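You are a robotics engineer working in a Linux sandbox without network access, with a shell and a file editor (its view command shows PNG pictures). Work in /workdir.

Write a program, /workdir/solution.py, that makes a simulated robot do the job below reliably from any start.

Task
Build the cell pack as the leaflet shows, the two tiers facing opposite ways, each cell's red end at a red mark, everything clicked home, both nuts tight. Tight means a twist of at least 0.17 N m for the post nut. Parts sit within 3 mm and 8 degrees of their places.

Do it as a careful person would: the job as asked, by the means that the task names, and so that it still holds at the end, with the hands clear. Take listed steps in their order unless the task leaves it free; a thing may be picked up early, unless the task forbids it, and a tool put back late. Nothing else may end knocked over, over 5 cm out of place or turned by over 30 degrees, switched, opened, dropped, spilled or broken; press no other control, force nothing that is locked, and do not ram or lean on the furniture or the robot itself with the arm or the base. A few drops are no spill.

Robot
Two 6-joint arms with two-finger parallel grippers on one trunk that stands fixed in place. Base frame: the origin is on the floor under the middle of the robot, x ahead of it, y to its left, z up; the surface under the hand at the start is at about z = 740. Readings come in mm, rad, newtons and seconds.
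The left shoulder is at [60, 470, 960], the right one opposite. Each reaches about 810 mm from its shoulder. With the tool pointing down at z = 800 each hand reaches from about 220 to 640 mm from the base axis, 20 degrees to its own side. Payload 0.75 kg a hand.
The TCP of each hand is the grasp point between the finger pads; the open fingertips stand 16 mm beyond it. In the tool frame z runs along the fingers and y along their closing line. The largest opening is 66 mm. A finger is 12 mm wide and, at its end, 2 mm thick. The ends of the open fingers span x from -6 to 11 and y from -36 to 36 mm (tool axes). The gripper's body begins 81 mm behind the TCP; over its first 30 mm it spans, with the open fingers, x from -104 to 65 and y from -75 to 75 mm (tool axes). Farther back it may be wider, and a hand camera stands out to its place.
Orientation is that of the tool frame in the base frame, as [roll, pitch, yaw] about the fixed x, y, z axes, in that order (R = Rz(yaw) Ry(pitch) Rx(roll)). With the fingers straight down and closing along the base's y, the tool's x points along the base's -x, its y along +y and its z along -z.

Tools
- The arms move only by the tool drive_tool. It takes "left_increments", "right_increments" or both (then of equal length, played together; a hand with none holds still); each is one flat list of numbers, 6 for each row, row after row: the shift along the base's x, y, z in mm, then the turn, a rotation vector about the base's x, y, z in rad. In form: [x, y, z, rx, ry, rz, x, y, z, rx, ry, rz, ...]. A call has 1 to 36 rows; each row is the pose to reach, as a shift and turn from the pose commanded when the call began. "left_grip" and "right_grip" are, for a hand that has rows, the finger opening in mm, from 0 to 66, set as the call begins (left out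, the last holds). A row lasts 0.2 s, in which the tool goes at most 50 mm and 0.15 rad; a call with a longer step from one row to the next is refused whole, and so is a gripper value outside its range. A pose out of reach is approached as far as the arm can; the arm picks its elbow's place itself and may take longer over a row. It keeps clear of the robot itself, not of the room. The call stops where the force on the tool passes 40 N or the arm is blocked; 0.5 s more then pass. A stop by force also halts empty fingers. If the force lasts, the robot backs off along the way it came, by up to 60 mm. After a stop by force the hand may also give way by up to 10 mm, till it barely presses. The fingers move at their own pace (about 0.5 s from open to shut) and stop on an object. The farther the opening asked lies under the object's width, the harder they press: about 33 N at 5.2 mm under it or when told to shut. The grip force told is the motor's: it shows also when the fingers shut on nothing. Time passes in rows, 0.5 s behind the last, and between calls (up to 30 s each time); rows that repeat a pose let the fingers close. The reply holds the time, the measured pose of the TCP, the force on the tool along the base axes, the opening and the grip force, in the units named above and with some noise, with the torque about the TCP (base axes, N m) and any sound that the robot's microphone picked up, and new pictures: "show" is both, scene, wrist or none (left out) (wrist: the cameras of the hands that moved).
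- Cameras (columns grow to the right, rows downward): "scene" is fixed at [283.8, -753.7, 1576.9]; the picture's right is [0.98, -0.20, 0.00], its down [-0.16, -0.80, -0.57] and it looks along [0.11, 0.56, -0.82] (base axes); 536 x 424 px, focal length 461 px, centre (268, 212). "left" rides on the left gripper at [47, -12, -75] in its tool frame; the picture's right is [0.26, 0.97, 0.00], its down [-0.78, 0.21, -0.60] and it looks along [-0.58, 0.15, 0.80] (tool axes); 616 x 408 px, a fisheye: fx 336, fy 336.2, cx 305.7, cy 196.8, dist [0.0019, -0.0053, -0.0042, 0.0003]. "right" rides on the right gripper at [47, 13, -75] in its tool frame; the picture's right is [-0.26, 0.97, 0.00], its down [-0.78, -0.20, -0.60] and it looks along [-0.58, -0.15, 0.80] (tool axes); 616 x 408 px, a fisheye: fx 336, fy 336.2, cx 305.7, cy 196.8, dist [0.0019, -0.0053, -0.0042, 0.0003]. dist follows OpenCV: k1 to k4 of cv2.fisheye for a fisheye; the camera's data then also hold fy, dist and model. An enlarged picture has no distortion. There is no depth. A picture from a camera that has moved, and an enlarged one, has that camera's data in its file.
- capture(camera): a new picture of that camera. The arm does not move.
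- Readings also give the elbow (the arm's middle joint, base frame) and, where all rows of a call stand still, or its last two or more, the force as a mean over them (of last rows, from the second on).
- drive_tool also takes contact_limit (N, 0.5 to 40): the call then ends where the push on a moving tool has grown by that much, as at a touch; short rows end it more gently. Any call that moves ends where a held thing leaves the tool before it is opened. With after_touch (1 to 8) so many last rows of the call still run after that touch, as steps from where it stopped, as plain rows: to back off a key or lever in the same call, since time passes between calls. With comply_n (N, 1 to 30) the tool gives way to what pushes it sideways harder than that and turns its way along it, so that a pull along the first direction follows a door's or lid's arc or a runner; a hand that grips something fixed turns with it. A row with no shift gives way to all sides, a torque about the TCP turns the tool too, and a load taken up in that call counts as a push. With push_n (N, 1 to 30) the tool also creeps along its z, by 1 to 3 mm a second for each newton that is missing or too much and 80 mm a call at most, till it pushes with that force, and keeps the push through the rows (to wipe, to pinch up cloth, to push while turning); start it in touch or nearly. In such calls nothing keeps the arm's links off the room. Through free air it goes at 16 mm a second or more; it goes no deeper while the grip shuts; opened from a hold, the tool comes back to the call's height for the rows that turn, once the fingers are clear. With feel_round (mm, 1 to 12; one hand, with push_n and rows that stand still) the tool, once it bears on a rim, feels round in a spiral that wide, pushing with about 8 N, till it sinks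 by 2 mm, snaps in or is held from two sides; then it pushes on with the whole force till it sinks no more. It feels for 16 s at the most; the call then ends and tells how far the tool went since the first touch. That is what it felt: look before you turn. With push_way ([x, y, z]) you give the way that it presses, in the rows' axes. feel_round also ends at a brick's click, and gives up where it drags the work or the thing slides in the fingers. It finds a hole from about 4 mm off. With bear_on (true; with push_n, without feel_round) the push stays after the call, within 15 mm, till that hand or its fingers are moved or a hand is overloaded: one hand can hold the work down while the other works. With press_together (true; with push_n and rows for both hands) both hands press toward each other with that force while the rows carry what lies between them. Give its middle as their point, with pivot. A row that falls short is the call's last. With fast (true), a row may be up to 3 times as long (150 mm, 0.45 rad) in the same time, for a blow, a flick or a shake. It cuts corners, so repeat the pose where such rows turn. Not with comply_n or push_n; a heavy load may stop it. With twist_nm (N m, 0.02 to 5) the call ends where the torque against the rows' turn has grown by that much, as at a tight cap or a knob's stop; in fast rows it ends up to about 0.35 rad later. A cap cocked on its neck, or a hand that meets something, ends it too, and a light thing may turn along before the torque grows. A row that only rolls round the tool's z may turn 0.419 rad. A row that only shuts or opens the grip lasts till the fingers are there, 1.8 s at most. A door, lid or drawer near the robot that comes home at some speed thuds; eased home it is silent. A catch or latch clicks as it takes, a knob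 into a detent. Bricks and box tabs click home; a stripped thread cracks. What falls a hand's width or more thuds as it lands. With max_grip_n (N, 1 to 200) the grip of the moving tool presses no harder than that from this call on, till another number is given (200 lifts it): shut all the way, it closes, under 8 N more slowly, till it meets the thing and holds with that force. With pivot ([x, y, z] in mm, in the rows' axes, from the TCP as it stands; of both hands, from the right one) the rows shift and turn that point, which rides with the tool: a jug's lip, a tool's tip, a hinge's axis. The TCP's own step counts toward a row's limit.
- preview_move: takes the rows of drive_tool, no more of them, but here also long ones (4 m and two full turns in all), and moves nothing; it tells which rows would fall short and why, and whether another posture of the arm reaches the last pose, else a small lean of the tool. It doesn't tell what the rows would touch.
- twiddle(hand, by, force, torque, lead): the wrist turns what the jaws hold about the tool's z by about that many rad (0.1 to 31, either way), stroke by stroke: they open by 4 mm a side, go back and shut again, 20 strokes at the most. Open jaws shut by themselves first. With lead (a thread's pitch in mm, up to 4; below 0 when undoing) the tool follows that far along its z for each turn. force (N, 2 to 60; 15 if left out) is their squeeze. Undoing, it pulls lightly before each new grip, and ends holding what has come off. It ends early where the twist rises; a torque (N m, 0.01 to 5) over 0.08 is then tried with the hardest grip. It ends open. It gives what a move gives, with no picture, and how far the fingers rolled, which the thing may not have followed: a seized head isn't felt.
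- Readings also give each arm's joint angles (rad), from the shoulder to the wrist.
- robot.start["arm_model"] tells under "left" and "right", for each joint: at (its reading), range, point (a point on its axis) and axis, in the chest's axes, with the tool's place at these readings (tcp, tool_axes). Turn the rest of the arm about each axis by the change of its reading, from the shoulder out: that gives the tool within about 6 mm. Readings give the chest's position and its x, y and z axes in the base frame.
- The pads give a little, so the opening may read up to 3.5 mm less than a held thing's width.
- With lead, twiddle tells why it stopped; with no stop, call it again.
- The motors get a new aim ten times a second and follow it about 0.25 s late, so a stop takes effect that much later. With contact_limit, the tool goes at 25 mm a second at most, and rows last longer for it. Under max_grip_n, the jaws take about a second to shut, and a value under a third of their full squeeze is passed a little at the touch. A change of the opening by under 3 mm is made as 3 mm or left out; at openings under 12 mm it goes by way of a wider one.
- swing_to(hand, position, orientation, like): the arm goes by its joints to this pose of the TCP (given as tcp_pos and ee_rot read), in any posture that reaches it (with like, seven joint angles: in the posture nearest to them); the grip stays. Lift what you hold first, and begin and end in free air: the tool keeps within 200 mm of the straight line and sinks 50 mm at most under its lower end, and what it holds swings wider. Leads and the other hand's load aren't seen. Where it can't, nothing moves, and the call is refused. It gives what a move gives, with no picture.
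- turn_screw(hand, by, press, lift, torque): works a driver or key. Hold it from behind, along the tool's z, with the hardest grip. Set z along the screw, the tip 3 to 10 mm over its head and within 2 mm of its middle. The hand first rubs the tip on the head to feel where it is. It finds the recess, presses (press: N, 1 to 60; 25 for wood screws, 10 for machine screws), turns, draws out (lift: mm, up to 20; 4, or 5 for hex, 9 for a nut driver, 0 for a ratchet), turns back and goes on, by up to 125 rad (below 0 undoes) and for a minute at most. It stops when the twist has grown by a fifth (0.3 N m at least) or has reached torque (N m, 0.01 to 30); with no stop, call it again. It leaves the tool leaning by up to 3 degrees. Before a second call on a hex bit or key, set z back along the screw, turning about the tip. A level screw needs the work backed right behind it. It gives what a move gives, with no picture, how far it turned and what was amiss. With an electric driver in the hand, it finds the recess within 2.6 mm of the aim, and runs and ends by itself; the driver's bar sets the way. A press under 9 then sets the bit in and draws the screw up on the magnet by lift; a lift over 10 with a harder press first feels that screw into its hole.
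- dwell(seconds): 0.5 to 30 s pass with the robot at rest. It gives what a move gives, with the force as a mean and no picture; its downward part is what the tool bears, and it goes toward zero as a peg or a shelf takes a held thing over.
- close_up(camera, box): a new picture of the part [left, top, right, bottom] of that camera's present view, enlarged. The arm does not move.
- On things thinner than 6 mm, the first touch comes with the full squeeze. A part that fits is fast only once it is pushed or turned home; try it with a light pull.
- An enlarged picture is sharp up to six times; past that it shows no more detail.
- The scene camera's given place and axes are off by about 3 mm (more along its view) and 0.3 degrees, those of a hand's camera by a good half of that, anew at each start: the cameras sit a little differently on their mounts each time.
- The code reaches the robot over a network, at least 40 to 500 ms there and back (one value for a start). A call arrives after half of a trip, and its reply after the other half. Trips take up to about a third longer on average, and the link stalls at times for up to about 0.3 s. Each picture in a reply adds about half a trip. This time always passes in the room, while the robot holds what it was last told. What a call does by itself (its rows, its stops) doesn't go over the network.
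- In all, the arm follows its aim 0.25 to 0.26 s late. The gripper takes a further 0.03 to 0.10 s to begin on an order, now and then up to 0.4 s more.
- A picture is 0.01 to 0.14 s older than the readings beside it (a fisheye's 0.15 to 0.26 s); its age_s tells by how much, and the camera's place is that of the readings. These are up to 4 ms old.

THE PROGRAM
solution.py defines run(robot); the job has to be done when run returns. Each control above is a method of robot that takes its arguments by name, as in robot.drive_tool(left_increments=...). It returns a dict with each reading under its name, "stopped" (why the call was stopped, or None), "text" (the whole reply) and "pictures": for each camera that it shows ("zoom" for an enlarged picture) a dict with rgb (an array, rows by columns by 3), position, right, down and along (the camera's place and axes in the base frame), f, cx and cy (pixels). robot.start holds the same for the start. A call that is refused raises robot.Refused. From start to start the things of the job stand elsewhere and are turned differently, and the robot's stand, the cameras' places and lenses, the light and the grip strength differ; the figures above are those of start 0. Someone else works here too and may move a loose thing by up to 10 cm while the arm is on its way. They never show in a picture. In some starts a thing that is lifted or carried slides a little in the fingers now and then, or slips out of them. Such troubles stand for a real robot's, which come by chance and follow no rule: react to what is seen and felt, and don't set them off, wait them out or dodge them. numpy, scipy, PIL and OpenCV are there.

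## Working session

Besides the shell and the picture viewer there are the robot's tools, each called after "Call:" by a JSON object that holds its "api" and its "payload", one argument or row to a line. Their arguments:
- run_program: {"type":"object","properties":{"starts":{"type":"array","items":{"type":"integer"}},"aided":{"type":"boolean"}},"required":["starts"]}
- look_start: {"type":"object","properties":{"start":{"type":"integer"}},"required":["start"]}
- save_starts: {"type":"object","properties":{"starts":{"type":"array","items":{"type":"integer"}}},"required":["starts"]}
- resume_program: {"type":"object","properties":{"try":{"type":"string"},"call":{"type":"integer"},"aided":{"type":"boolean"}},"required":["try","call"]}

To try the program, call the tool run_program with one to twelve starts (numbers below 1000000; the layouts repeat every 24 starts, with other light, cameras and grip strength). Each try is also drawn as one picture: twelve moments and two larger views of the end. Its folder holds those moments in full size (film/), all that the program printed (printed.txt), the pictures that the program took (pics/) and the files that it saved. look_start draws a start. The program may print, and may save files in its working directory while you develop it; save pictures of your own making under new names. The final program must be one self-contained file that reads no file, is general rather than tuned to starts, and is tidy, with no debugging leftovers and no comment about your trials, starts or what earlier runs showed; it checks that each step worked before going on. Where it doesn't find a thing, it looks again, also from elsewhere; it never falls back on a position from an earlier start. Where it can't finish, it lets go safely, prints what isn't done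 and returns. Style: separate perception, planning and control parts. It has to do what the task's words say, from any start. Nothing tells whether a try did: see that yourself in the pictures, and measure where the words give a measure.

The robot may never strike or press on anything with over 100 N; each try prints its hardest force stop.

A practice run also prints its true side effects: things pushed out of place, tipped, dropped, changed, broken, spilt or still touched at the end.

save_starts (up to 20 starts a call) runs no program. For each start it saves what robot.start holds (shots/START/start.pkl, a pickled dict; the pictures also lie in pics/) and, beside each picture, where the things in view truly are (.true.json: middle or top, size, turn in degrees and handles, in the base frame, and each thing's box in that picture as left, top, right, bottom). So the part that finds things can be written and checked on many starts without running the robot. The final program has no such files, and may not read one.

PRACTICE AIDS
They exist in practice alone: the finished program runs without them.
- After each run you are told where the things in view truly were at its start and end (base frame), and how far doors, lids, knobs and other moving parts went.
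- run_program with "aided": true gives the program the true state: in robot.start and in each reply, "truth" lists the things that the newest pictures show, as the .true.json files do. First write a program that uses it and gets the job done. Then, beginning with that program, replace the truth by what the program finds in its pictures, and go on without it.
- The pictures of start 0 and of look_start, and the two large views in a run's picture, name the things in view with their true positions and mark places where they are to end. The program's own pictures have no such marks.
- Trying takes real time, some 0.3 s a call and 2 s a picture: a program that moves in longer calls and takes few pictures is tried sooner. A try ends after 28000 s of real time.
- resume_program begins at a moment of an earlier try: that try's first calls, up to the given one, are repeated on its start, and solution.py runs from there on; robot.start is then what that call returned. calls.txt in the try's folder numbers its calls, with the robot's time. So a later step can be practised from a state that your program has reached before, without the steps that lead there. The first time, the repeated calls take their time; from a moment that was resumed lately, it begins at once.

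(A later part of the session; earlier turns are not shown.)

Call:
{"api": "run_program", "payload": {
  "starts": [109,102,111,107,116,117,118,119,96,99,100,103]
}}

```text
start 109: the program ran to its end; ended at 2623 s after 1648 calls; force stops 13, the hardest at 47 N; side effects: none; picture: runs/051_start109/film.png
truly, at the start (base frame, mm): pack base middle [576.0, -111.0, 782.0], turned -90.0 degrees; upper cell holder middle [578.0, 159.0, 761.0], turned 90.0 degrees; fuse deck middle [580.0, -381.0, 767.0], turned -90.0 degrees; lithium cell middle [333.0, 74.0, 749.0], turned -15.0 degrees; lithium cell middle [445.0, 65.0, 760.0], turned -103.0 degrees; lithium cell middle [428.0, 139.0, 759.0], turned 90.0 degrees; lithium cell middle [402.0, 177.0, 759.0], turned -89.0 degrees; lithium cell middle [428.0, 215.0, 759.0], turned 90.0 degrees; lithium cell middle [384.0, 397.0, 749.0], turned 117.0 degrees; lithium cell middle [430.0, -287.0, 759.0], turned 90.0 degrees; lithium cell middle [447.0, -325.0, 759.0], turned -86.0 degrees; lithium cell middle [430.0, -363.0, 759.0], turned -90.0 degrees; lithium cell middle [335.0, -356.0, 749.0], turned 3.0 degrees; lithium cell middle [329.0, -448.0, 749.0], turned -60.0 degrees; lithium cell middle [490.0, -431.0, 759.0], turned 6.0 degrees; post nut middle [335.0, -193.0, 748.0], turned 132.0 degrees
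truly, at the end (base frame, mm): pack base middle [508.0, 5.0, 782.0], turned -92.0 degrees; upper cell holder middle [510.0, 5.0, 791.0], turned 88.0 degrees; fuse deck middle [511.0, 4.0, 812.0], turned -92.0 degrees; lithium cell middle [509.0, -69.0, 769.0], turned -92.0 degrees; post nut middle [514.0, 104.0, 816.0], turned 144.0 degrees; post nut middle [508.0, -94.0, 816.0], turned 47.0 degrees; yellow blade fuse middle [511.0, 23.0, 827.0], turned 88.0 degrees; green blade fuse middle [510.0, -15.0, 827.0], turned -92.0 degrees; fuse hood middle [511.0, 4.0, 828.0], turned 88.0 degrees; arming link middle [481.0, -51.0, 825.0], turned 88.0 degrees; purple t-shirt middle [654.0, -691.0, 786.0], its own corners (two of the hem, then the upper outer ends) [[752.0, -734.0, 742.0], [720.0, -715.0, 741.0], [750.0, -652.0, 771.0], [750.0, -665.0, 744.0]], the middle of its top edge [595.0, -670.0, 819.0], 12% lying open
Trouble: the green fuse is not home.
Trouble: the green fuse is not home.
Trouble: the green fuse is not home.
Trouble: the green fuse is not home.
Trouble: the cover was upside down.
built

start 102: the program ran to its end; ended at 2611 s after 1238 calls; force stops 0; side effects: pack cell8 on the floor; picture: runs/051_start102/film.png
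truly, at the start (base frame, mm): pack base middle [571.0, 54.0, 782.0], turned -91.0 degrees; upper cell holder middle [576.0, 323.0, 761.0], turned 89.0 degrees; fuse deck middle [571.0, -216.0, 767.0], turned -91.0 degrees; lithium cell middle [345.0, 181.0, 749.0], turned -15.0 degrees; lithium cell middle [426.0, 268.0, 759.0], turned -91.0 degrees; lithium cell middle [354.0, 299.0, 749.0], turned 0.0 degrees; lithium cell middle [427.0, 344.0, 759.0], turned -91.0 degrees; lithium cell middle [500.0, 374.0, 759.0], turned -171.0 degrees; lithium cell middle [382.0, 430.0, 759.0], turned 18.0 degrees; lithium cell middle [303.0, -45.0, 749.0], turned -42.0 degrees; lithium cell middle [421.0, -158.0, 759.0], turned -91.0 degrees; lithium cell middle [336.0, -168.0, 749.0], turned 172.0 degrees; lithium cell middle [338.0, -287.0, 749.0], turned -22.0 degrees; lithium cell middle [420.0, -272.0, 759.0], turned 89.0 degrees; lithium cell middle [420.0, -310.0, 759.0], turned -91.0 degrees; post nut middle [333.0, 29.0, 748.0], turned 104.0 degrees
truly, at the end (base frame, mm): pack base middle [464.0, 20.0, 782.0], turned -91.0 degrees; upper cell holder middle [466.0, 20.0, 791.0], turned 89.0 degrees; fuse deck middle [571.0, -217.0, 767.0], turned -91.0 degrees; lithium cell middle [466.0, 0.0, 792.0], turned 90.0 degrees; lithium cell middle [467.0, 93.0, 792.0], turned 89.0 degrees; lithium cell middle [466.0, 66.0, 792.0], turned 90.0 degrees; lithium cell middle [468.0, 93.0, 769.0], turned -91.0 degrees; lithium cell middle [465.0, -27.0, 792.0], turned 89.0 degrees; lithium cell middle [465.0, -54.0, 792.0], turned 89.0 degrees; lithium cell middle [330.0, -209.0, 9.0], turned 66.0 degrees; lithium cell middle [466.0, -54.0, 769.0], turned -91.0 degrees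; post nut middle [333.0, 29.0, 748.0], turned 104.0 degrees; post nut middle [348.0, -16.0, 748.0], turned -80.0 degrees; yellow blade fuse middle [369.0, 83.0, 754.0], turned 22.0 degrees; green blade fuse middle [491.0, -213.0, 754.0], turned -5.0 degrees; fuse hood middle [497.0, 237.0, 760.0], turned 91.0 degrees
Trouble: the cell slipped out of the fingers.
Trouble: the cell slipped out of the fingers.
Trouble: the cell slipped out of the fingers.
Trouble: no cell is to be seen.
Trouble: no cell is to be seen.
Trouble: no cell is to be seen.
Trouble: no cell is to be seen.
Trouble: no cell is to be seen.
Trouble: no cell is to be seen.
gave up at upper cell 4

start 111: the program ran to its end; ended at 2584 s after 1239 calls; force stops 0; side effects: none; picture: runs/051_start111/film.png
truly, at the start (base frame, mm): pack base middle [569.0, -14.0, 782.0], turned -89.0 degrees; upper cell holder middle [568.0, 256.0, 761.0], turned 91.0 degrees; fuse deck middle [576.0, -284.0, 767.0], turned -89.0 degrees; lithium cell middle [420.0, 158.0, 759.0], turned -89.0 degrees; lithium cell middle [419.0, 196.0, 759.0], turned -89.0 degrees; lithium cell middle [328.0, 260.0, 749.0], turned 145.0 degrees; lithium cell middle [418.0, 272.0, 759.0], turned -89.0 degrees; lithium cell middle [418.0, 310.0, 759.0], turned 91.0 degrees; lithium cell middle [302.0, 323.0, 749.0], turned 58.0 degrees; lithium cell middle [425.0, -192.0, 759.0], turned 91.0 degrees; lithium cell middle [340.0, -250.0, 749.0], turned -3.0 degrees; lithium cell middle [426.0, -268.0, 759.0], turned -89.0 degrees; lithium cell middle [488.0, -331.0, 759.0], turned 97.0 degrees; lithium cell middle [496.0, -426.0, 756.0], turned -9.0 degrees; lithium cell middle [405.0, -382.0,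 761.0], turned 106.0 degrees; post nut middle [378.0, -86.0, 758.0], turned -148.0 degrees
truly, at the end (base frame, mm): pack base middle [461.0, 8.0, 782.0], turned -89.0 degrees; upper cell holder middle [464.0, 9.0, 791.0], turned 91.0 degrees; fuse deck middle [463.0, 7.0, 812.0], turned -89.0 degrees; post nut middle [466.0, -91.0, 816.0], turned 151.0 degrees; post nut middle [462.0, 107.0, 816.0], turned 108.0 degrees; yellow blade fuse middle [463.0, 27.0, 828.0], turned 91.0 degrees; green blade fuse middle [464.0, -12.0, 827.0], turned 92.0 degrees; fuse hood middle [463.0, 7.0, 828.0], turned 91.0 degrees; arming link middle [437.0, -49.0, 825.0], turned 91.0 degrees; purple t-shirt middle [654.0, -591.0, 786.0], its own corners (two of the hem, then the upper outer ends) [[752.0, -633.0, 742.0], [720.0, -615.0, 741.0], [751.0, -551.0, 771.0], [750.0, -565.0, 744.0]], the middle of its top edge [595.0, -569.0, 819.0], 12% lying open
built

start 107: the program ran to its end; ended at 2243 s after 1323 calls; force stops 3, the hardest at 40 N; side effects: none; picture: runs/051_start107/film.png
truly, at the start (base frame, mm): pack base middle [565.0, -76.0, 782.0], turned -90.0 degrees; upper cell holder middle [569.0, 194.0, 761.0], turned 90.0 degrees; fuse deck middle [567.0, -346.0, 767.0], turned -90.0 degrees; lithium cell middle [452.0, 16.0, 759.0], turned -100.0 degrees; lithium cell middle [421.0, 103.0, 759.0], turned -179.0 degrees; lithium cell middle [468.0, 86.0, 759.0], turned -75.0 degrees; lithium cell middle [429.0, 187.0, 761.0], turned -61.0 degrees; lithium cell middle [420.0, 251.0, 759.0], turned 90.0 degrees; lithium cell middle [420.0, 289.0, 759.0], turned 90.0 degrees; lithium cell middle [418.0, -251.0, 759.0],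 turned 90.0 degrees; lithium cell middle [303.0, -360.0, 749.0], turned -137.0 degrees; lithium cell middle [417.0, -327.0, 759.0], turned -90.0 degrees; lithium cell middle [417.0, -365.0, 759.0], turned -90.0 degrees; lithium cell middle [417.0, -403.0, 759.0], turned 90.0 degrees; lithium cell middle [417.0, -441.0, 759.0], turned -90.0 degrees; post nut middle [338.0, -81.0, 748.0], turned -153.0 degrees
truly, at the end (base frame, mm): pack base middle [518.0, -1.0, 782.0], turned -95.0 degrees; upper cell holder middle [520.0, -1.0, 791.0], turned 85.0 degrees; fuse deck middle [520.0, -2.0, 812.0], turned -95.0 degrees; post nut middle [530.0, 97.0, 816.0], turned 63.0 degrees; post nut middle [511.0, -100.0, 816.0], turned 114.0 degrees; yellow blade fuse middle [522.0, 17.0, 827.0], turned 85.0 degrees; green blade fuse middle [519.0, -21.0, 828.0], turned 85.0 degrees; fuse hood middle [520.0, -2.0, 828.0], turned -95.0 degrees; arming link middle [487.0, -55.0, 825.0], turned 84.0 degrees; purple t-shirt middle [654.0, -691.0, 786.0], its own corners (two of the hem, then the upper outer ends) [[752.0, -734.0, 742.0], [720.0, -715.0, 741.0], [750.0, -652.0, 771.0], [750.0, -665.0, 744.0]], the middle of its top edge [595.0, -670.0, 819.0], 12% lying open
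Trouble: the pack does not show clearly.
built

start 116: the program ran to its end; ended at 2133 s after 1251 calls; force stops 0; side effects: none; picture: runs/051_start116/film.png
truly, at the start (base frame, mm): pack base middle [525.0, -58.0, 782.0], turned -89.0 degrees; upper cell holder middle [523.0, 212.0, 761.0], turned 91.0 degrees; fuse deck middle [534.0, -327.0, 767.0], turned -89.0 degrees; lithium cell middle [299.0, 19.0, 749.0], turned -4.0 degrees; lithium cell middle [374.0, 153.0, 759.0], turned -89.0 degrees; lithium cell middle [257.0, 107.0, 749.0], turned -137.0 degrees; lithium cell middle [372.0, 229.0, 759.0], turned -89.0 degrees; lithium cell middle [372.0, 267.0, 759.0], turned 91.0 degrees; lithium cell middle [348.0, 326.0, 759.0], turned -90.0 degrees; lithium cell middle [356.0, -204.0, 759.0], turned -29.0 degrees; lithium cell middle [383.0, -273.0, 759.0], turned -89.0 degrees; lithium cell middle [446.0, -306.0, 759.0], turned 174.0 degrees; lithium cell middle [312.0, -339.0, 749.0], turned 0.0 degrees; lithium cell middle [307.0, -424.0, 755.0], turned -88.0 degrees; lithium cell middle [425.0, -454.0, 759.0], turned 87.0 degrees; post nut middle [360.0, -126.0, 758.0], turned -89.0 degrees
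truly, at the end (base frame, mm): pack base middle [458.0, 1.0, 782.0], turned -90.0 degrees; upper cell holder middle [461.0, 0.0, 791.0], turned 91.0 degrees; fuse deck middle [460.0, 0.0, 812.0], turned -90.0 degrees; post nut middle [460.0, 100.0, 816.0], turned -15.0 degrees; post nut middle [461.0, -98.0, 816.0], turned -179.0 degrees; yellow blade fuse middle [460.0, 19.0, 827.0], turned 90.0 degrees; green blade fuse middle [460.0, -18.0, 827.0], turned 90.0 degrees; fuse hood middle [460.0, 0.0, 828.0], turned 90.0 degrees; arming link middle [432.0, -56.0, 825.0], turned 90.0 degrees; purple t-shirt middle [604.0, -641.0, 786.0], its own corners (two of the hem, then the upper outer ends) [[702.0, -684.0, 742.0], [670.0, -665.0, 741.0], [700.0, -602.0, 771.0], [700.0, -615.0, 744.0]], the middle of its top edge [545.0, -620.0, 819.0], 12% lying open
built

start 117: the program ran to its end; ended at 2010 s after 1198 calls; force stops 2, the hardest at 50 N; side effects: none; picture: runs/051_start117/film.png
truly, at the start (base frame, mm): pack base middle [524.0, 35.0, 782.0], turned -91.0 degrees; upper cell holder middle [531.0, 305.0, 761.0], turned 89.0 degrees; fuse deck middle [523.0, -235.0, 767.0], turned -91.0 degrees; lithium cell middle [418.0, 197.0, 759.0], turned 110.0 degrees; lithium cell middle [298.0, 180.0, 749.0], turned 170.0 degrees; lithium cell middle [380.0, 289.0, 759.0], turned 89.0 degrees; lithium cell middle [450.0, 291.0, 759.0], turned 21.0 degrees; lithium cell middle [317.0, 333.0, 758.0], turned 92.0 degrees; lithium cell middle [466.0, 527.0, 749.0], turned -103.0 degrees; lithium cell middle [374.0, -137.0, 759.0], turned 89.0 degrees; lithium cell middle [374.0, -175.0, 759.0], turned -91.0 degrees; lithium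 cell middle [373.0, -213.0, 759.0], turned -91.0 degrees; lithium cell middle [373.0, -251.0, 759.0], turned -91.0 degrees; lithium cell middle [253.0, -344.0, 749.0], turned 28.0 degrees; lithium cell middle [408.0, -311.0, 759.0], turned -97.0 degrees; post nut middle [371.0, 18.0, 759.0], turned 155.0 degrees
truly, at the end (base frame, mm): pack base middle [455.0, 17.0, 782.0], turned -91.0 degrees; upper cell holder middle [457.0, 17.0, 791.0], turned 89.0 degrees; fuse deck middle [457.0, 16.0, 812.0], turned -91.0 degrees; post nut middle [460.0, 116.0, 816.0], turned -144.0 degrees; post nut middle [455.0, -82.0, 816.0], turned 118.0 degrees; yellow blade fuse middle [458.0, 35.0, 827.0], turned 89.0 degrees; green blade fuse middle [457.0, -3.0, 827.0], turned 89.0 degrees; fuse hood middle [457.0, 16.0, 828.0], turned -91.0 degrees; arming link middle [428.0, -39.0, 825.0], turned 89.0 degrees; purple t-shirt middle [604.0, -541.0, 786.0], its own corners (two of the hem, then the upper outer ends) [[702.0, -584.0, 742.0], [670.0, -565.0, 741.0], [700.0, -502.0, 771.0], [700.0, -515.0, 744.0]], the middle of its top edge [545.0, -520.0, 819.0], 12% lying open
Trouble: the fingers did not get hold of the cell.
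built

start 118: the program ran to its end; ended at 2698 s after 1471 calls; force stops 14, the hardest at 52 N; side effects: none; picture: runs/051_start118/film.png
truly, at the start (base frame, mm): pack base middle [520.0, -80.0, 782.0], turned -91.0 degrees; upper cell holder middle [530.0, 190.0, 761.0], turned 89.0 degrees; fuse deck middle [516.0, -350.0, 767.0], turned -91.0 degrees; lithium cell middle [378.0, 99.0, 759.0], turned -91.0 degrees; lithium cell middle [261.0, 140.0, 749.0], turned 137.0 degrees; lithium cell middle [440.0, 146.0, 759.0], turned -127.0 degrees; lithium cell middle [382.0, 165.0, 759.0], turned -177.0 degrees; lithium cell middle [280.0, 271.0, 749.0], turned 134.0 degrees; lithium cell middle [453.0, 246.0, 759.0], turned 159.0 degrees; lithium cell middle [293.0, -250.0, 749.0], turned 9.0 degrees; lithium cell middle [368.0, -289.0, 759.0], turned -91.0 degrees; lithium cell middle [367.0, -327.0, 759.0], turned -91.0 degrees; lithium cell middle [366.0, -365.0, 759.0], turned -91.0 degrees; lithium cell middle [321.0, -468.0, 759.0], turned 66.0 degrees; lithium cell middle [451.0, -583.0, 749.0], turned 90.0 degrees; post nut middle [409.0, -179.0, 758.0], turned -100.0 degrees
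truly, at the end (base frame, mm): pack base middle [475.0, 2.0, 782.0], turned -92.0 degrees; upper cell holder middle [477.0, 3.0, 791.0], turned 88.0 degrees; fuse deck middle [477.0, 2.0, 812.0], turned -92.0 degrees; post nut middle [482.0, 101.0, 816.0], turned 41.0 degrees; post nut middle [474.0, -97.0, 816.0], turned 76.0 degrees; yellow blade fuse middle [478.0, 21.0, 827.0], turned 88.0 degrees; green blade fuse middle [476.0, -18.0, 828.0], turned 88.0 degrees; fuse hood middle [477.0, 2.0, 828.0], turned 88.0 degrees; arming link middle [447.0, -53.0, 825.0], turned 88.0 degrees; purple t-shirt middle [604.0, -691.0, 786.0], its own corners (two of the hem, then the upper outer ends) [[702.0, -734.0, 742.0], [670.0, -715.0, 741.0], [700.0, -652.0, 771.0], [700.0, -665.0, 744.0]], the middle of its top edge [545.0, -670.0, 819.0], 12% lying open
Trouble: the green fuse is not home.
Trouble: the green fuse is not home.
Trouble: the green fuse is not home.
built

start 119: the program ran to its end; ended at 2175 s after 1273 calls; force stops 0; side effects: none; picture: runs/051_start119/film.png
truly, at the start (base frame, mm): pack base middle [576.0, -34.0, 782.0], turned -89.0 degrees; upper cell holder middle [573.0, 236.0, 761.0], turned 91.0 degrees; fuse deck middle [584.0, -304.0, 767.0], turned -89.0 degrees; lithium cell middle [447.0, 48.0, 759.0], turned 66.0 degrees; lithium cell middle [424.0, 176.0, 759.0], turned -89.0 degrees; lithium cell middle [423.0, 214.0, 759.0], turned 91.0 degrees; lithium cell middle [328.0, 196.0, 749.0], turned -178.0 degrees; lithium cell middle [485.0, 244.0, 759.0], turned -6.0 degrees; lithium cell middle [374.0, 342.0, 759.0], turned 104.0 degrees; lithium cell middle [440.0, -187.0, 759.0], turned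 100.0 degrees; lithium cell middle [433.0, -249.0, 759.0], turned -89.0 degrees; lithium cell middle [434.0, -287.0, 759.0], turned -89.0 degrees; lithium cell middle [336.0, -290.0, 749.0], turned 51.0 degrees; lithium cell middle [435.0, -363.0, 759.0], turned 91.0 degrees; lithium cell middle [319.0, -453.0, 749.0], turned 54.0 degrees; post nut middle [409.0, -75.0, 758.0], turned -130.0 degrees
truly, at the end (base frame, mm): pack base middle [470.0, 11.0, 782.0], turned -88.0 degrees; upper cell holder middle [472.0, 10.0, 791.0], turned 92.0 degrees; fuse deck middle [473.0, 11.0, 812.0], turned -88.0 degrees; post nut middle [476.0, -88.0, 816.0], turned -50.0 degrees; post nut middle [470.0, 110.0, 816.0], turned 34.0 degrees; yellow blade fuse middle [472.0, 30.0, 827.0], turned 92.0 degrees; green blade fuse middle [474.0, -8.0, 827.0], turned 92.0 degrees; fuse hood middle [473.0, 11.0, 828.0], turned -88.0 degrees; arming link middle [447.0, -46.0, 825.0], turned 92.0 degrees; purple t-shirt middle [654.0, -641.0, 786.0], its own corners (two of the hem, then the upper outer ends) [[752.0, -683.0, 742.0], [720.0, -665.0, 741.0], [751.0, -601.0, 771.0], [750.0, -615.0, 744.0]], the middle of its top edge [595.0, -619.0, 819.0], 12% lying open
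Trouble: the place for the cover is taken.
built

start 96: the program ran to its end; ended at 2435 s after 1294 calls; force stops 0; side effects: pack fuse green is still touched; picture: runs/051_start96/film.png
truly, at the start (base frame, mm): pack base middle [520.0, -122.0, 782.0], turned -91.0 degrees; upper cell holder middle [527.0, 148.0, 761.0], turned 89.0 degrees; fuse deck middle [519.0, -392.0, 767.0], turned -91.0 degrees; lithium cell middle [333.0, 23.0, 759.0], turned 10.0 degrees; lithium cell middle [442.0, 91.0, 759.0], turned 15.0 degrees; lithium cell middle [377.0, 132.0, 759.0], turned 89.0 degrees; lithium cell middle [266.0, 127.0, 749.0], turned 0.0 degrees; lithium cell middle [334.0, 272.0, 759.0], turned 149.0 degrees; lithium cell middle [427.0, 278.0, 759.0], turned -144.0 degrees; lithium cell middle [308.0, -295.0, 759.0], turned -87.0 degrees; lithium cell middle [370.0, -332.0, 759.0], turned -91.0 degrees; lithium cell middle [255.0, -393.0, 749.0], turned 32.0 degrees; lithium cell middle [369.0, -408.0, 759.0], turned -91.0 degrees; lithium cell middle [441.0, -463.0, 759.0], turned 166.0 degrees; lithium cell middle [291.0, -506.0, 749.0], turned 177.0 degrees; post nut middle [401.0, -210.0, 758.0], turned 174.0 degrees
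truly, at the end (base frame, mm): pack base middle [484.0, -1.0, 782.0], turned -90.0 degrees; upper cell holder middle [487.0, -1.0, 791.0], turned 90.0 degrees; fuse deck middle [487.0, -2.0, 812.0], turned -90.0 degrees; lithium cell middle [486.0, -75.0, 769.0], turned -91.0 degrees; post nut middle [487.0, 98.0, 816.0], turned 44.0 degrees; post nut middle [486.0, -100.0, 816.0], turned -135.0 degrees; yellow blade fuse middle [487.0, 17.0, 827.0], turned 90.0 degrees; green blade fuse middle [393.0, -160.0, 780.0], turned -90.0 degrees; fuse hood middle [384.0, -14.0, 760.0], turned 80.0 degrees; arming link middle [351.0, -183.0, 755.0], turned -90.0 degrees; cell pack board middle [478.0, -121.0, 751.0], turned -91.0 degrees; cell pack leaflet middle [784.0, -122.0, 873.0], turned -87.0 degrees
Trouble: the cell slipped out of the fingers.
Trouble: the cell slipped out of the fingers.
Trouble: the pack does not show clearly.
Trouble: something lies on the place for the green fuse.
Trouble: the place for the green fuse is taken.
Trouble: the place for the green fuse is taken.
Trouble: the place for the green fuse is taken.
Trouble: the place for the green fuse is taken.
Trouble: the place for the green fuse is taken.
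Trouble: the place for the green fuse is taken.
Trouble: the place for the green fuse is taken.
Trouble: the place for the green fuse is taken.
Trouble: the place for the green fuse is taken.
gave up at green fuse

start 99: the program ran to its end; ended at 2207 s after 1182 calls; force stops 0; side effects: none; picture: runs/051_start99/film.png
truly, at the start (base frame, mm): pack base middle [524.0, 44.0, 782.0], turned -90.0 degrees; upper cell holder middle [525.0, 314.0, 761.0], turned 90.0 degrees; fuse deck middle [529.0, -226.0, 767.0], turned -90.0 degrees; lithium cell middle [376.0, 218.0, 759.0], turned -90.0 degrees; lithium cell middle [303.0, 294.0, 749.0], turned -2.0 degrees; lithium cell middle [371.0, 271.0, 759.0], turned 177.0 degrees; lithium cell middle [375.0, 332.0, 759.0], turned -90.0 degrees; lithium cell middle [320.0, 408.0, 759.0], turned 4.0 degrees; lithium cell middle [375.0, 408.0, 759.0], turned 90.0 degrees; lithium cell middle [364.0, -83.0, 759.0], turned -31.0 degrees; lithium cell middle [444.0, -189.0, 759.0], turned -6.0 degrees; lithium cell middle [304.0, -185.0, 749.0], turned -8.0 degrees; lithium cell middle [380.0, -246.0, 759.0], turned -90.0 degrees; lithium cell middle [380.0, -284.0, 759.0], turned 90.0 degrees; lithium cell middle [372.0, -349.0, 759.0], turned 71.0 degrees; post nut middle [281.0, 43.0, 748.0], turned -90.0 degrees
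truly, at the end (base frame, mm): pack base middle [456.0, 10.0, 782.0], turned -91.0 degrees; upper cell holder middle [458.0, 10.0, 791.0], turned 89.0 degrees; fuse deck middle [459.0, 9.0, 812.0], turned -90.0 degrees; post nut middle [460.0, 109.0, 816.0], turned -117.0 degrees; post nut middle [458.0, -89.0, 816.0], turned 178.0 degrees; yellow blade fuse middle [459.0, 28.0, 827.0], turned 89.0 degrees; green blade fuse middle [459.0, -9.0, 827.0], turned 90.0 degrees; fuse hood middle [459.0, 9.0, 828.0], turned -90.0 degrees; arming link middle [430.0, -46.0, 825.0], turned 90.0 degrees; purple t-shirt middle [604.0, -541.0, 786.0], its own corners (two of the hem, then the upper outer ends) [[702.0, -584.0, 742.0], [670.0, -565.0, 741.0], [700.0, -502.0, 771.0], [700.0, -515.0, 744.0]], the middle of its top edge [545.0, -520.0, 819.0], 12% lying open
built

start 100: the program ran to its end; ended at 2010 s after 1278 calls; force stops 1, the hardest at 40 N; side effects: none; picture: runs/051_start100/film.png
truly, at the start (base frame, mm): pack base middle [527.0, -54.0, 782.0], turned -91.0 degrees; upper cell holder middle [534.0, 216.0, 761.0], turned 89.0 degrees; fuse deck middle [526.0, -324.0, 767.0], turned -91.0 degrees; lithium cell middle [279.0, 172.0, 749.0], turned -160.0 degrees; lithium cell middle [304.0, 97.0, 755.0], turned -84.0 degrees; lithium cell middle [384.0, 200.0, 759.0], turned 89.0 degrees; lithium cell middle [384.0, 237.0, 759.0], turned -91.0 degrees; lithium cell middle [304.0, 312.0, 755.0], turned 87.0 degrees; lithium cell middle [393.0, 347.0, 759.0], turned -168.0 degrees; lithium cell middle [377.0, -226.0, 759.0], turned 89.0 degrees; lithium cell middle [377.0, -264.0, 759.0], turned -91.0 degrees; lithium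 cell middle [376.0, -302.0, 759.0], turned -91.0 degrees; lithium cell middle [282.0, -310.0, 749.0], turned 162.0 degrees; lithium cell middle [375.0, -378.0, 759.0], turned 89.0 degrees; lithium cell middle [308.0, -443.0, 758.0], turned -86.0 degrees; post nut middle [337.0, -116.0, 758.0], turned 18.0 degrees
truly, at the end (base frame, mm): pack base middle [430.0, -53.0, 782.0], turned -93.0 degrees; upper cell holder middle [432.0, -54.0, 791.0], turned 87.0 degrees; fuse deck middle [433.0, -54.0, 812.0], turned -93.0 degrees; post nut middle [438.0, 46.0, 816.0], turned 67.0 degrees; post nut middle [428.0, -152.0, 816.0], turned 136.0 degrees; yellow blade fuse middle [434.0, -35.0, 827.0], turned 87.0 degrees; green blade fuse middle [432.0, -73.0, 827.0], turned 87.0 degrees; fuse hood middle [433.0, -54.0, 828.0], turned 87.0 degrees; arming link middle [402.0, -108.0, 825.0], turned 88.0 degrees; purple t-shirt middle [604.0, -641.0, 786.0], its own corners (two of the hem, then the upper outer ends) [[702.0, -683.0, 742.0], [670.0, -665.0, 741.0], [701.0, -601.0, 771.0], [700.0, -615.0, 744.0]], the middle of its top edge [545.0, -619.0, 819.0], 12% lying open
Trouble: the cover does not sit in its place.
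built

start 103: the program ran to its end; ended at 2284 s after 1281 calls; force stops 0; side effects: none; picture: runs/051_start103/film.png
truly, at the start (base frame, mm): pack base middle [562.0, -100.0, 782.0], turned -90.0 degrees; upper cell holder middle [565.0, 170.0, 761.0], turned 90.0 degrees; fuse deck middle [565.0, -370.0, 767.0], turned -90.0 degrees; lithium cell middle [335.0, 58.0, 755.0], turned 102.0 degrees; lithium cell middle [433.0, 134.0, 760.0], turned 69.0 degrees; lithium cell middle [334.0, 143.0, 755.0], turned 95.0 degrees; lithium cell middle [415.0, 189.0, 759.0], turned -90.0 degrees; lithium cell middle [415.0, 227.0, 759.0], turned 90.0 degrees; lithium cell middle [452.0, 292.0, 759.0], turned -171.0 degrees; lithium cell middle [415.0, -275.0, 759.0], turned 90.0 degrees; lithium cell middle [415.0, -313.0, 759.0], turned -90.0 degrees; lithium cell middle [333.0, -309.0, 755.0], turned 74.0 degrees; lithium cell middle [330.0, -397.0, 749.0], turned 176.0 degrees; lithium cell middle [425.0, -435.0, 759.0], turned 173.0 degrees; lithium cell middle [405.0, -590.0, 749.0], turned -116.0 degrees; post nut middle [449.0, -120.0, 758.0], turned 130.0 degrees
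truly, at the end (base frame, mm): pack base middle [495.0, 3.0, 782.0], turned -91.0 degrees; upper cell holder middle [497.0, 2.0, 791.0], turned 89.0 degrees; fuse deck middle [497.0, 2.0, 812.0], turned -91.0 degrees; lithium cell middle [496.0, -70.0, 769.0], turned -91.0 degrees; post nut middle [500.0, 102.0, 816.0], turned 12.0 degrees; post nut middle [496.0, -96.0, 816.0], turned 25.0 degrees; yellow blade fuse middle [498.0, 21.0, 827.0], turned 89.0 degrees; green blade fuse middle [497.0, -17.0, 827.0], turned 89.0 degrees; fuse hood middle [497.0, 2.0, 828.0], turned 89.0 degrees; arming link middle [468.0, -53.0, 825.0], turned 89.0 degrees; purple t-shirt middle [654.0, -691.0, 786.0], its own corners (two of the hem, then the upper outer ends) [[752.0, -734.0, 742.0], [720.0, -715.0, 741.0], [750.0, -652.0, 771.0], [750.0, -665.0, 744.0]], the middle of its top edge [595.0, -670.0, 819.0], 12% lying open
Trouble: the pack does not show clearly.
built
```

```bash
cd /workdir; grep -n -B9 -A5 "slipped out" runs/051_start102/log.txt | grep -v "pack True" | cut -c1-190
```

```text
114-  650 c310   text ['heard: snap']
115-  652 c311   press 11 [-0.1  -0.09  1.34] from [-0.76 -0.39  8.54] tilt15 [ 8. 12. 14.]
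116-  655 c313 == checkpoint lower cell 2
117-  655 c313 approach r cell(424 -279 759 y177 e74) cost 2.11 tilts 6 21 w 18.30 30.30 to lower cell 3
118-  666 c319   measure cell 0.98 220 [-0.08  0.05  0.52  0.35  0.06 -0.1 ]
119-  666 c319   seen [-0.75  0.21  0.11 -2.33  1.89  1.36] ok
120-  672 c322   grasp miss [-1.46 -0.45 -0.72 -0.16  0.13  0.09] gap 16.90 33.10
121-  679 c325 STOPPED drive_tool stopped in row 10 (right hand): the held thing left the tool; the commanded pose is now the measured one
122-  679 c325   let go cell 0.00
123:  679 c325 FAILED the cell slipped out of the fingers
125-  694 c333 !! look_for cell(449 -213 784 y-138 e98)
126-  724 c344 approach r cell(447 -238 760 y-150 e38) cost 2.24 tilts 3 21 w 18.30 30.30 to lower cell 3
127-  731 c348   measure cell 0.99 180 [-0.47  0.15  2.23  0.47 -0.27  0.17]
128-  731 c348   seen [-0.74  1.85  2.42  0.21 -0.35 -0.27] ok
--
208- 1046 c516 == checkpoint upper cell 5
209- 1046 c516 approach r cell(335 -166 749 y-99 e44) cost 2.28 tilts 9 9 w 18.30 30.30 to upper cell 1
210- 1061 c522   unsteady 2
211- 1061 c523   measure cell 0.89 213 [-0.31 -0.77 -1.28 -1.4  -4.2  -0.03]
212- 1061 c523   seen [ -0.25  -0.75  -1.02  -1.8  -11.56   0.08] ok
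213- 1069 c527   grasp miss [ 0.14 -0.43  0.11  0.35 -0.09 -0.11] gap 16.90 33.40
214- 1075 c530 STOPPED drive_tool stopped in row 11 (right hand): the held thing left the tool; the commanded pose is now the measured one
215- 1075 c530   text ['heard: thud']
216- 1075 c530   let go cell 0.00
217: 1075 c530 FAILED the cell slipped out of the fingers
219- 1091 c538 !! look_for cell(351 -141 791 y-52 e101)
220- 1120 c549 approach r cell(410 -164 759 y-1 e88) cost 2.26 tilts 15 16 w 18.30 30.30 to upper cell 1
221- 1127 c553   measure cell 0.96 233 [-0.49  0.03  1.63 -1.42  1.13 -0.1 ]
222- 1127 c553   seen [-0.13 -0.13  1.64  3.94  2.16 -0.52] ok
223- 1134 c557   grasp miss [ 1.43  0.06  1.14  0.05 -0.44 -0.03] gap 16.90 32.90
224- 1137 c558 STOPPED drive_tool stopped in row 4 (right hand): the held thing left the tool; the commanded pose is now the measured one
225- 1137 c558   let go cell 0.00
226: 1137 c558 FAILED the cell slipped out of the fingers
228- 1153 c566 !! look_for cell(413 -164 781 y-1 e98)
229- 1182 c577 approach r cell(414 -164 759 y-2 e46) cost 2.27 tilts 15 16 w 18.30 30.30 to upper cell 1
230- 1189 c581   measure cell 0.97 235 [-0.05  0.16  0.94 -1.08  0.24  0.19]
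231- 1189 c581   seen [-0.82 -0.35  0.85 -7.7   1.72  0.25] ok
```

```bash
cd /workdir; awk '/checkpoint yellow fuse/,0' runs/051_start96/log.txt | grep -v "pack True" | cut -c1-175 | head -50
```

```text
 2150 c1114 == checkpoint yellow fuse
 2150 c1114 approach r gree(299 -63 748 y-137 e43) cost 4.19 tilts 20 8 w 28.80 40.80 to [ 418.24 -158.45  754.45]
 2158 c1118   measure green fuse 0.91 275 [-0.48  0.3   1.77  0.92  0.67  0.15]
 2158 c1118   seen [-0.27  0.56  1.72  0.9  -1.42  0.85] ok
 2166 c1121   grasp miss [ 0.07  0.1  -0.87  0.18 -0.16  0.09] gap 27.80 33.20
 2175 c1128   held 0.92 187 [ 0.38  0.06 -0.18  0.66 -0.47 -0.11]
 2180 c1130   sink 11.23 [-1.77 -1.52 -5.14] F [-5.5, -5.8, 10.7]
 2181 c1131   let go green fuse 27.80
 2183 c1132   released gree(407 -155 755 y-120 e59) in pack [ -73.27 -161.04    4.03 -109.72   30.55  110.77] gap 40.80
 2186 c1134 approach r gree(407 -155 755 y-120 e59) cost 3.31 tilts 44 45 w 28.80 40.80 to green fuse
 2197 c1140   measure green fuse 0.97 288 [-0.21 -0.1  -0.22  1.    0.77  0.21]
 2197 c1140   seen [-1.49  0.28 -0.28  0.74 -0.78  0.33] ok
 2206 c1144   grasp miss [-0.53  0.24 -0.05 -0.19  0.09 -0.09] gap 27.80 33.20
 2220 c1151   held 0.88 194 [-2.31  0.07  2.42  0.11 -5.13  0.06]
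 2225 c1155   held 0.81 173 [ 0.79  0.06 -0.62 -0.89  9.43 -0.47]
 2236 c1162   align 3.14 -> 0.31 in 6, above 10.2
 2237 c1163   sink 5.75 [-0.91 -0.62 -7.17] F [-5.3, -8.0, 0.2]
 2240 c1165   align 0.63 -> 0.25 in 2, above 2.6
 2242 c1166   sink 9.57 [ 0.43  0.14 -2.26] F [-7.5, -10.0, 8.6]
 2245 c1168   press 3 [2.02 1.51 5.05] from [0.55 0.56 5.31] tilt49 [ 5. 11. 11.]
 2253 c1169 STOPPED drive_tool stopped in row 2 (right hand): it sank and bears again, or is held from two sides; the commanded pose is now t
 2253 c1169   text ['the right tool went since the first touch: [2.5, -1.9, -11.7]']
 2254 c1170   !feel [  4.48   1.53 -11.74   0.93  -1.18  -0.03]
 2256 c1173   held 0.24 35 [ 0.6  -0.12  2.61 -0.44  1.66  0.58]
 2256 c1173   enter green fuse [0. 0.] [5.31 5.38] aside 3.4 
 2263 c1176   press 11 [ -8.39  -2.79 -15.02] from [3.37 0.23 5.35] tilt49 [-3. -1.  9.]
 2264 c1178   held 0.07 9 [-2.17 -0.41 -0.31 -0.28 -0.05  0.25]
 2270 c1182   held 0.18 32 [ -2.24   0.35   2.87   0.32 -32.92  -0.72]
 2276 c1186   held 0.18 48 [  4.36   1.47   2.83  -0.46 -24.74   0.42]
 2289 c1195   align 1.44 -> 0.50 in 8, above 11.7
 2291 c1196   sink 7.15 [-1.18 -1.57 -7.4 ] F [-3.6, -5.9, 2.4]
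 2296 c1200   align 0.45 -> 0.34 in 4, above 5.1
 2298 c1201   sink 12.10 [ -1.9   -3.47 -15.23] F [-6.5, -11.9, 2.9]
 2301 c1204   held 0.36 51 [-1.62 -0.06 -0.13  0.06  0.94 -0.19]
 2301 c1204   enter green fuse [0. 0.] [2.57 2.59] aside 1.0 
 2306 c1208   held 0.16 38 [-2.06 -0.82 -0.35  0.13 -1.48 -1.29]
 2311 c1212   held 0.11 41 [ 2.51  0.94  2.45 -0.15  1.24 -0.27]
 2315 c1214   unsteady 2
 2320 c1217   align 1.42 -> 0.35 in 3, above 6.9
 2322 c1218   sink 13.86 [ -0.91  -2.53 -12.82] F [0.3, 1.5, 3.7]
 2325 c1221   held 0.09 7 [ 2.46  0.02  2.55 -0.01  0.07  0.02]
 2325 c1221   enter green fuse [0. 0.] [-1.83 -1.86] aside 0.4 
 2344 c1230   held 0.28 48 [-7.24  0.36  2.21 -0.19 -9.9   0.58]
 2348 c1231 FAILED something lies on the place for the green fuse
 2356 c1238   held 0.27 45 [ -5.91  -0.12   2.47   0.3  -10.36  -0.7 ]
 2356 c1238 FAILED the place for the green fuse is taken
 2366 c1245   held 0.12 38 [-2.64 -0.88 -0.37  0.16 -0.21 -0.82]
 2366 c1245 FAILED the place for the green fuse is taken
 2376 c1252   held 0.09 35 [-2.62  0.12 -0.4   0.47 -0.25 -0.78]
 2376 c1252 FAILED the place for the green fuse is taken
```

```bash
cd /workdir; wc -l src/*.py; ls runs | tail -15
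```

```text
   152 src/a_geometry.py
   216 src/b_parts.py
   305 src/c_vision.py
   197 src/d_arm.py
   141 src/e_world.py
   348 src/f_find.py
   313 src/g_plan.py
   251 src/h_control.py
   571 src/i_skills.py
   189 src/j_job.py
  2683 total
050_start87
050_start89
050_start90
051_start100
051_start102
051_start103
051_start107
051_start109
051_start111
051_start116
051_start117
051_start118
051_start119
051_start96
051_start99
```

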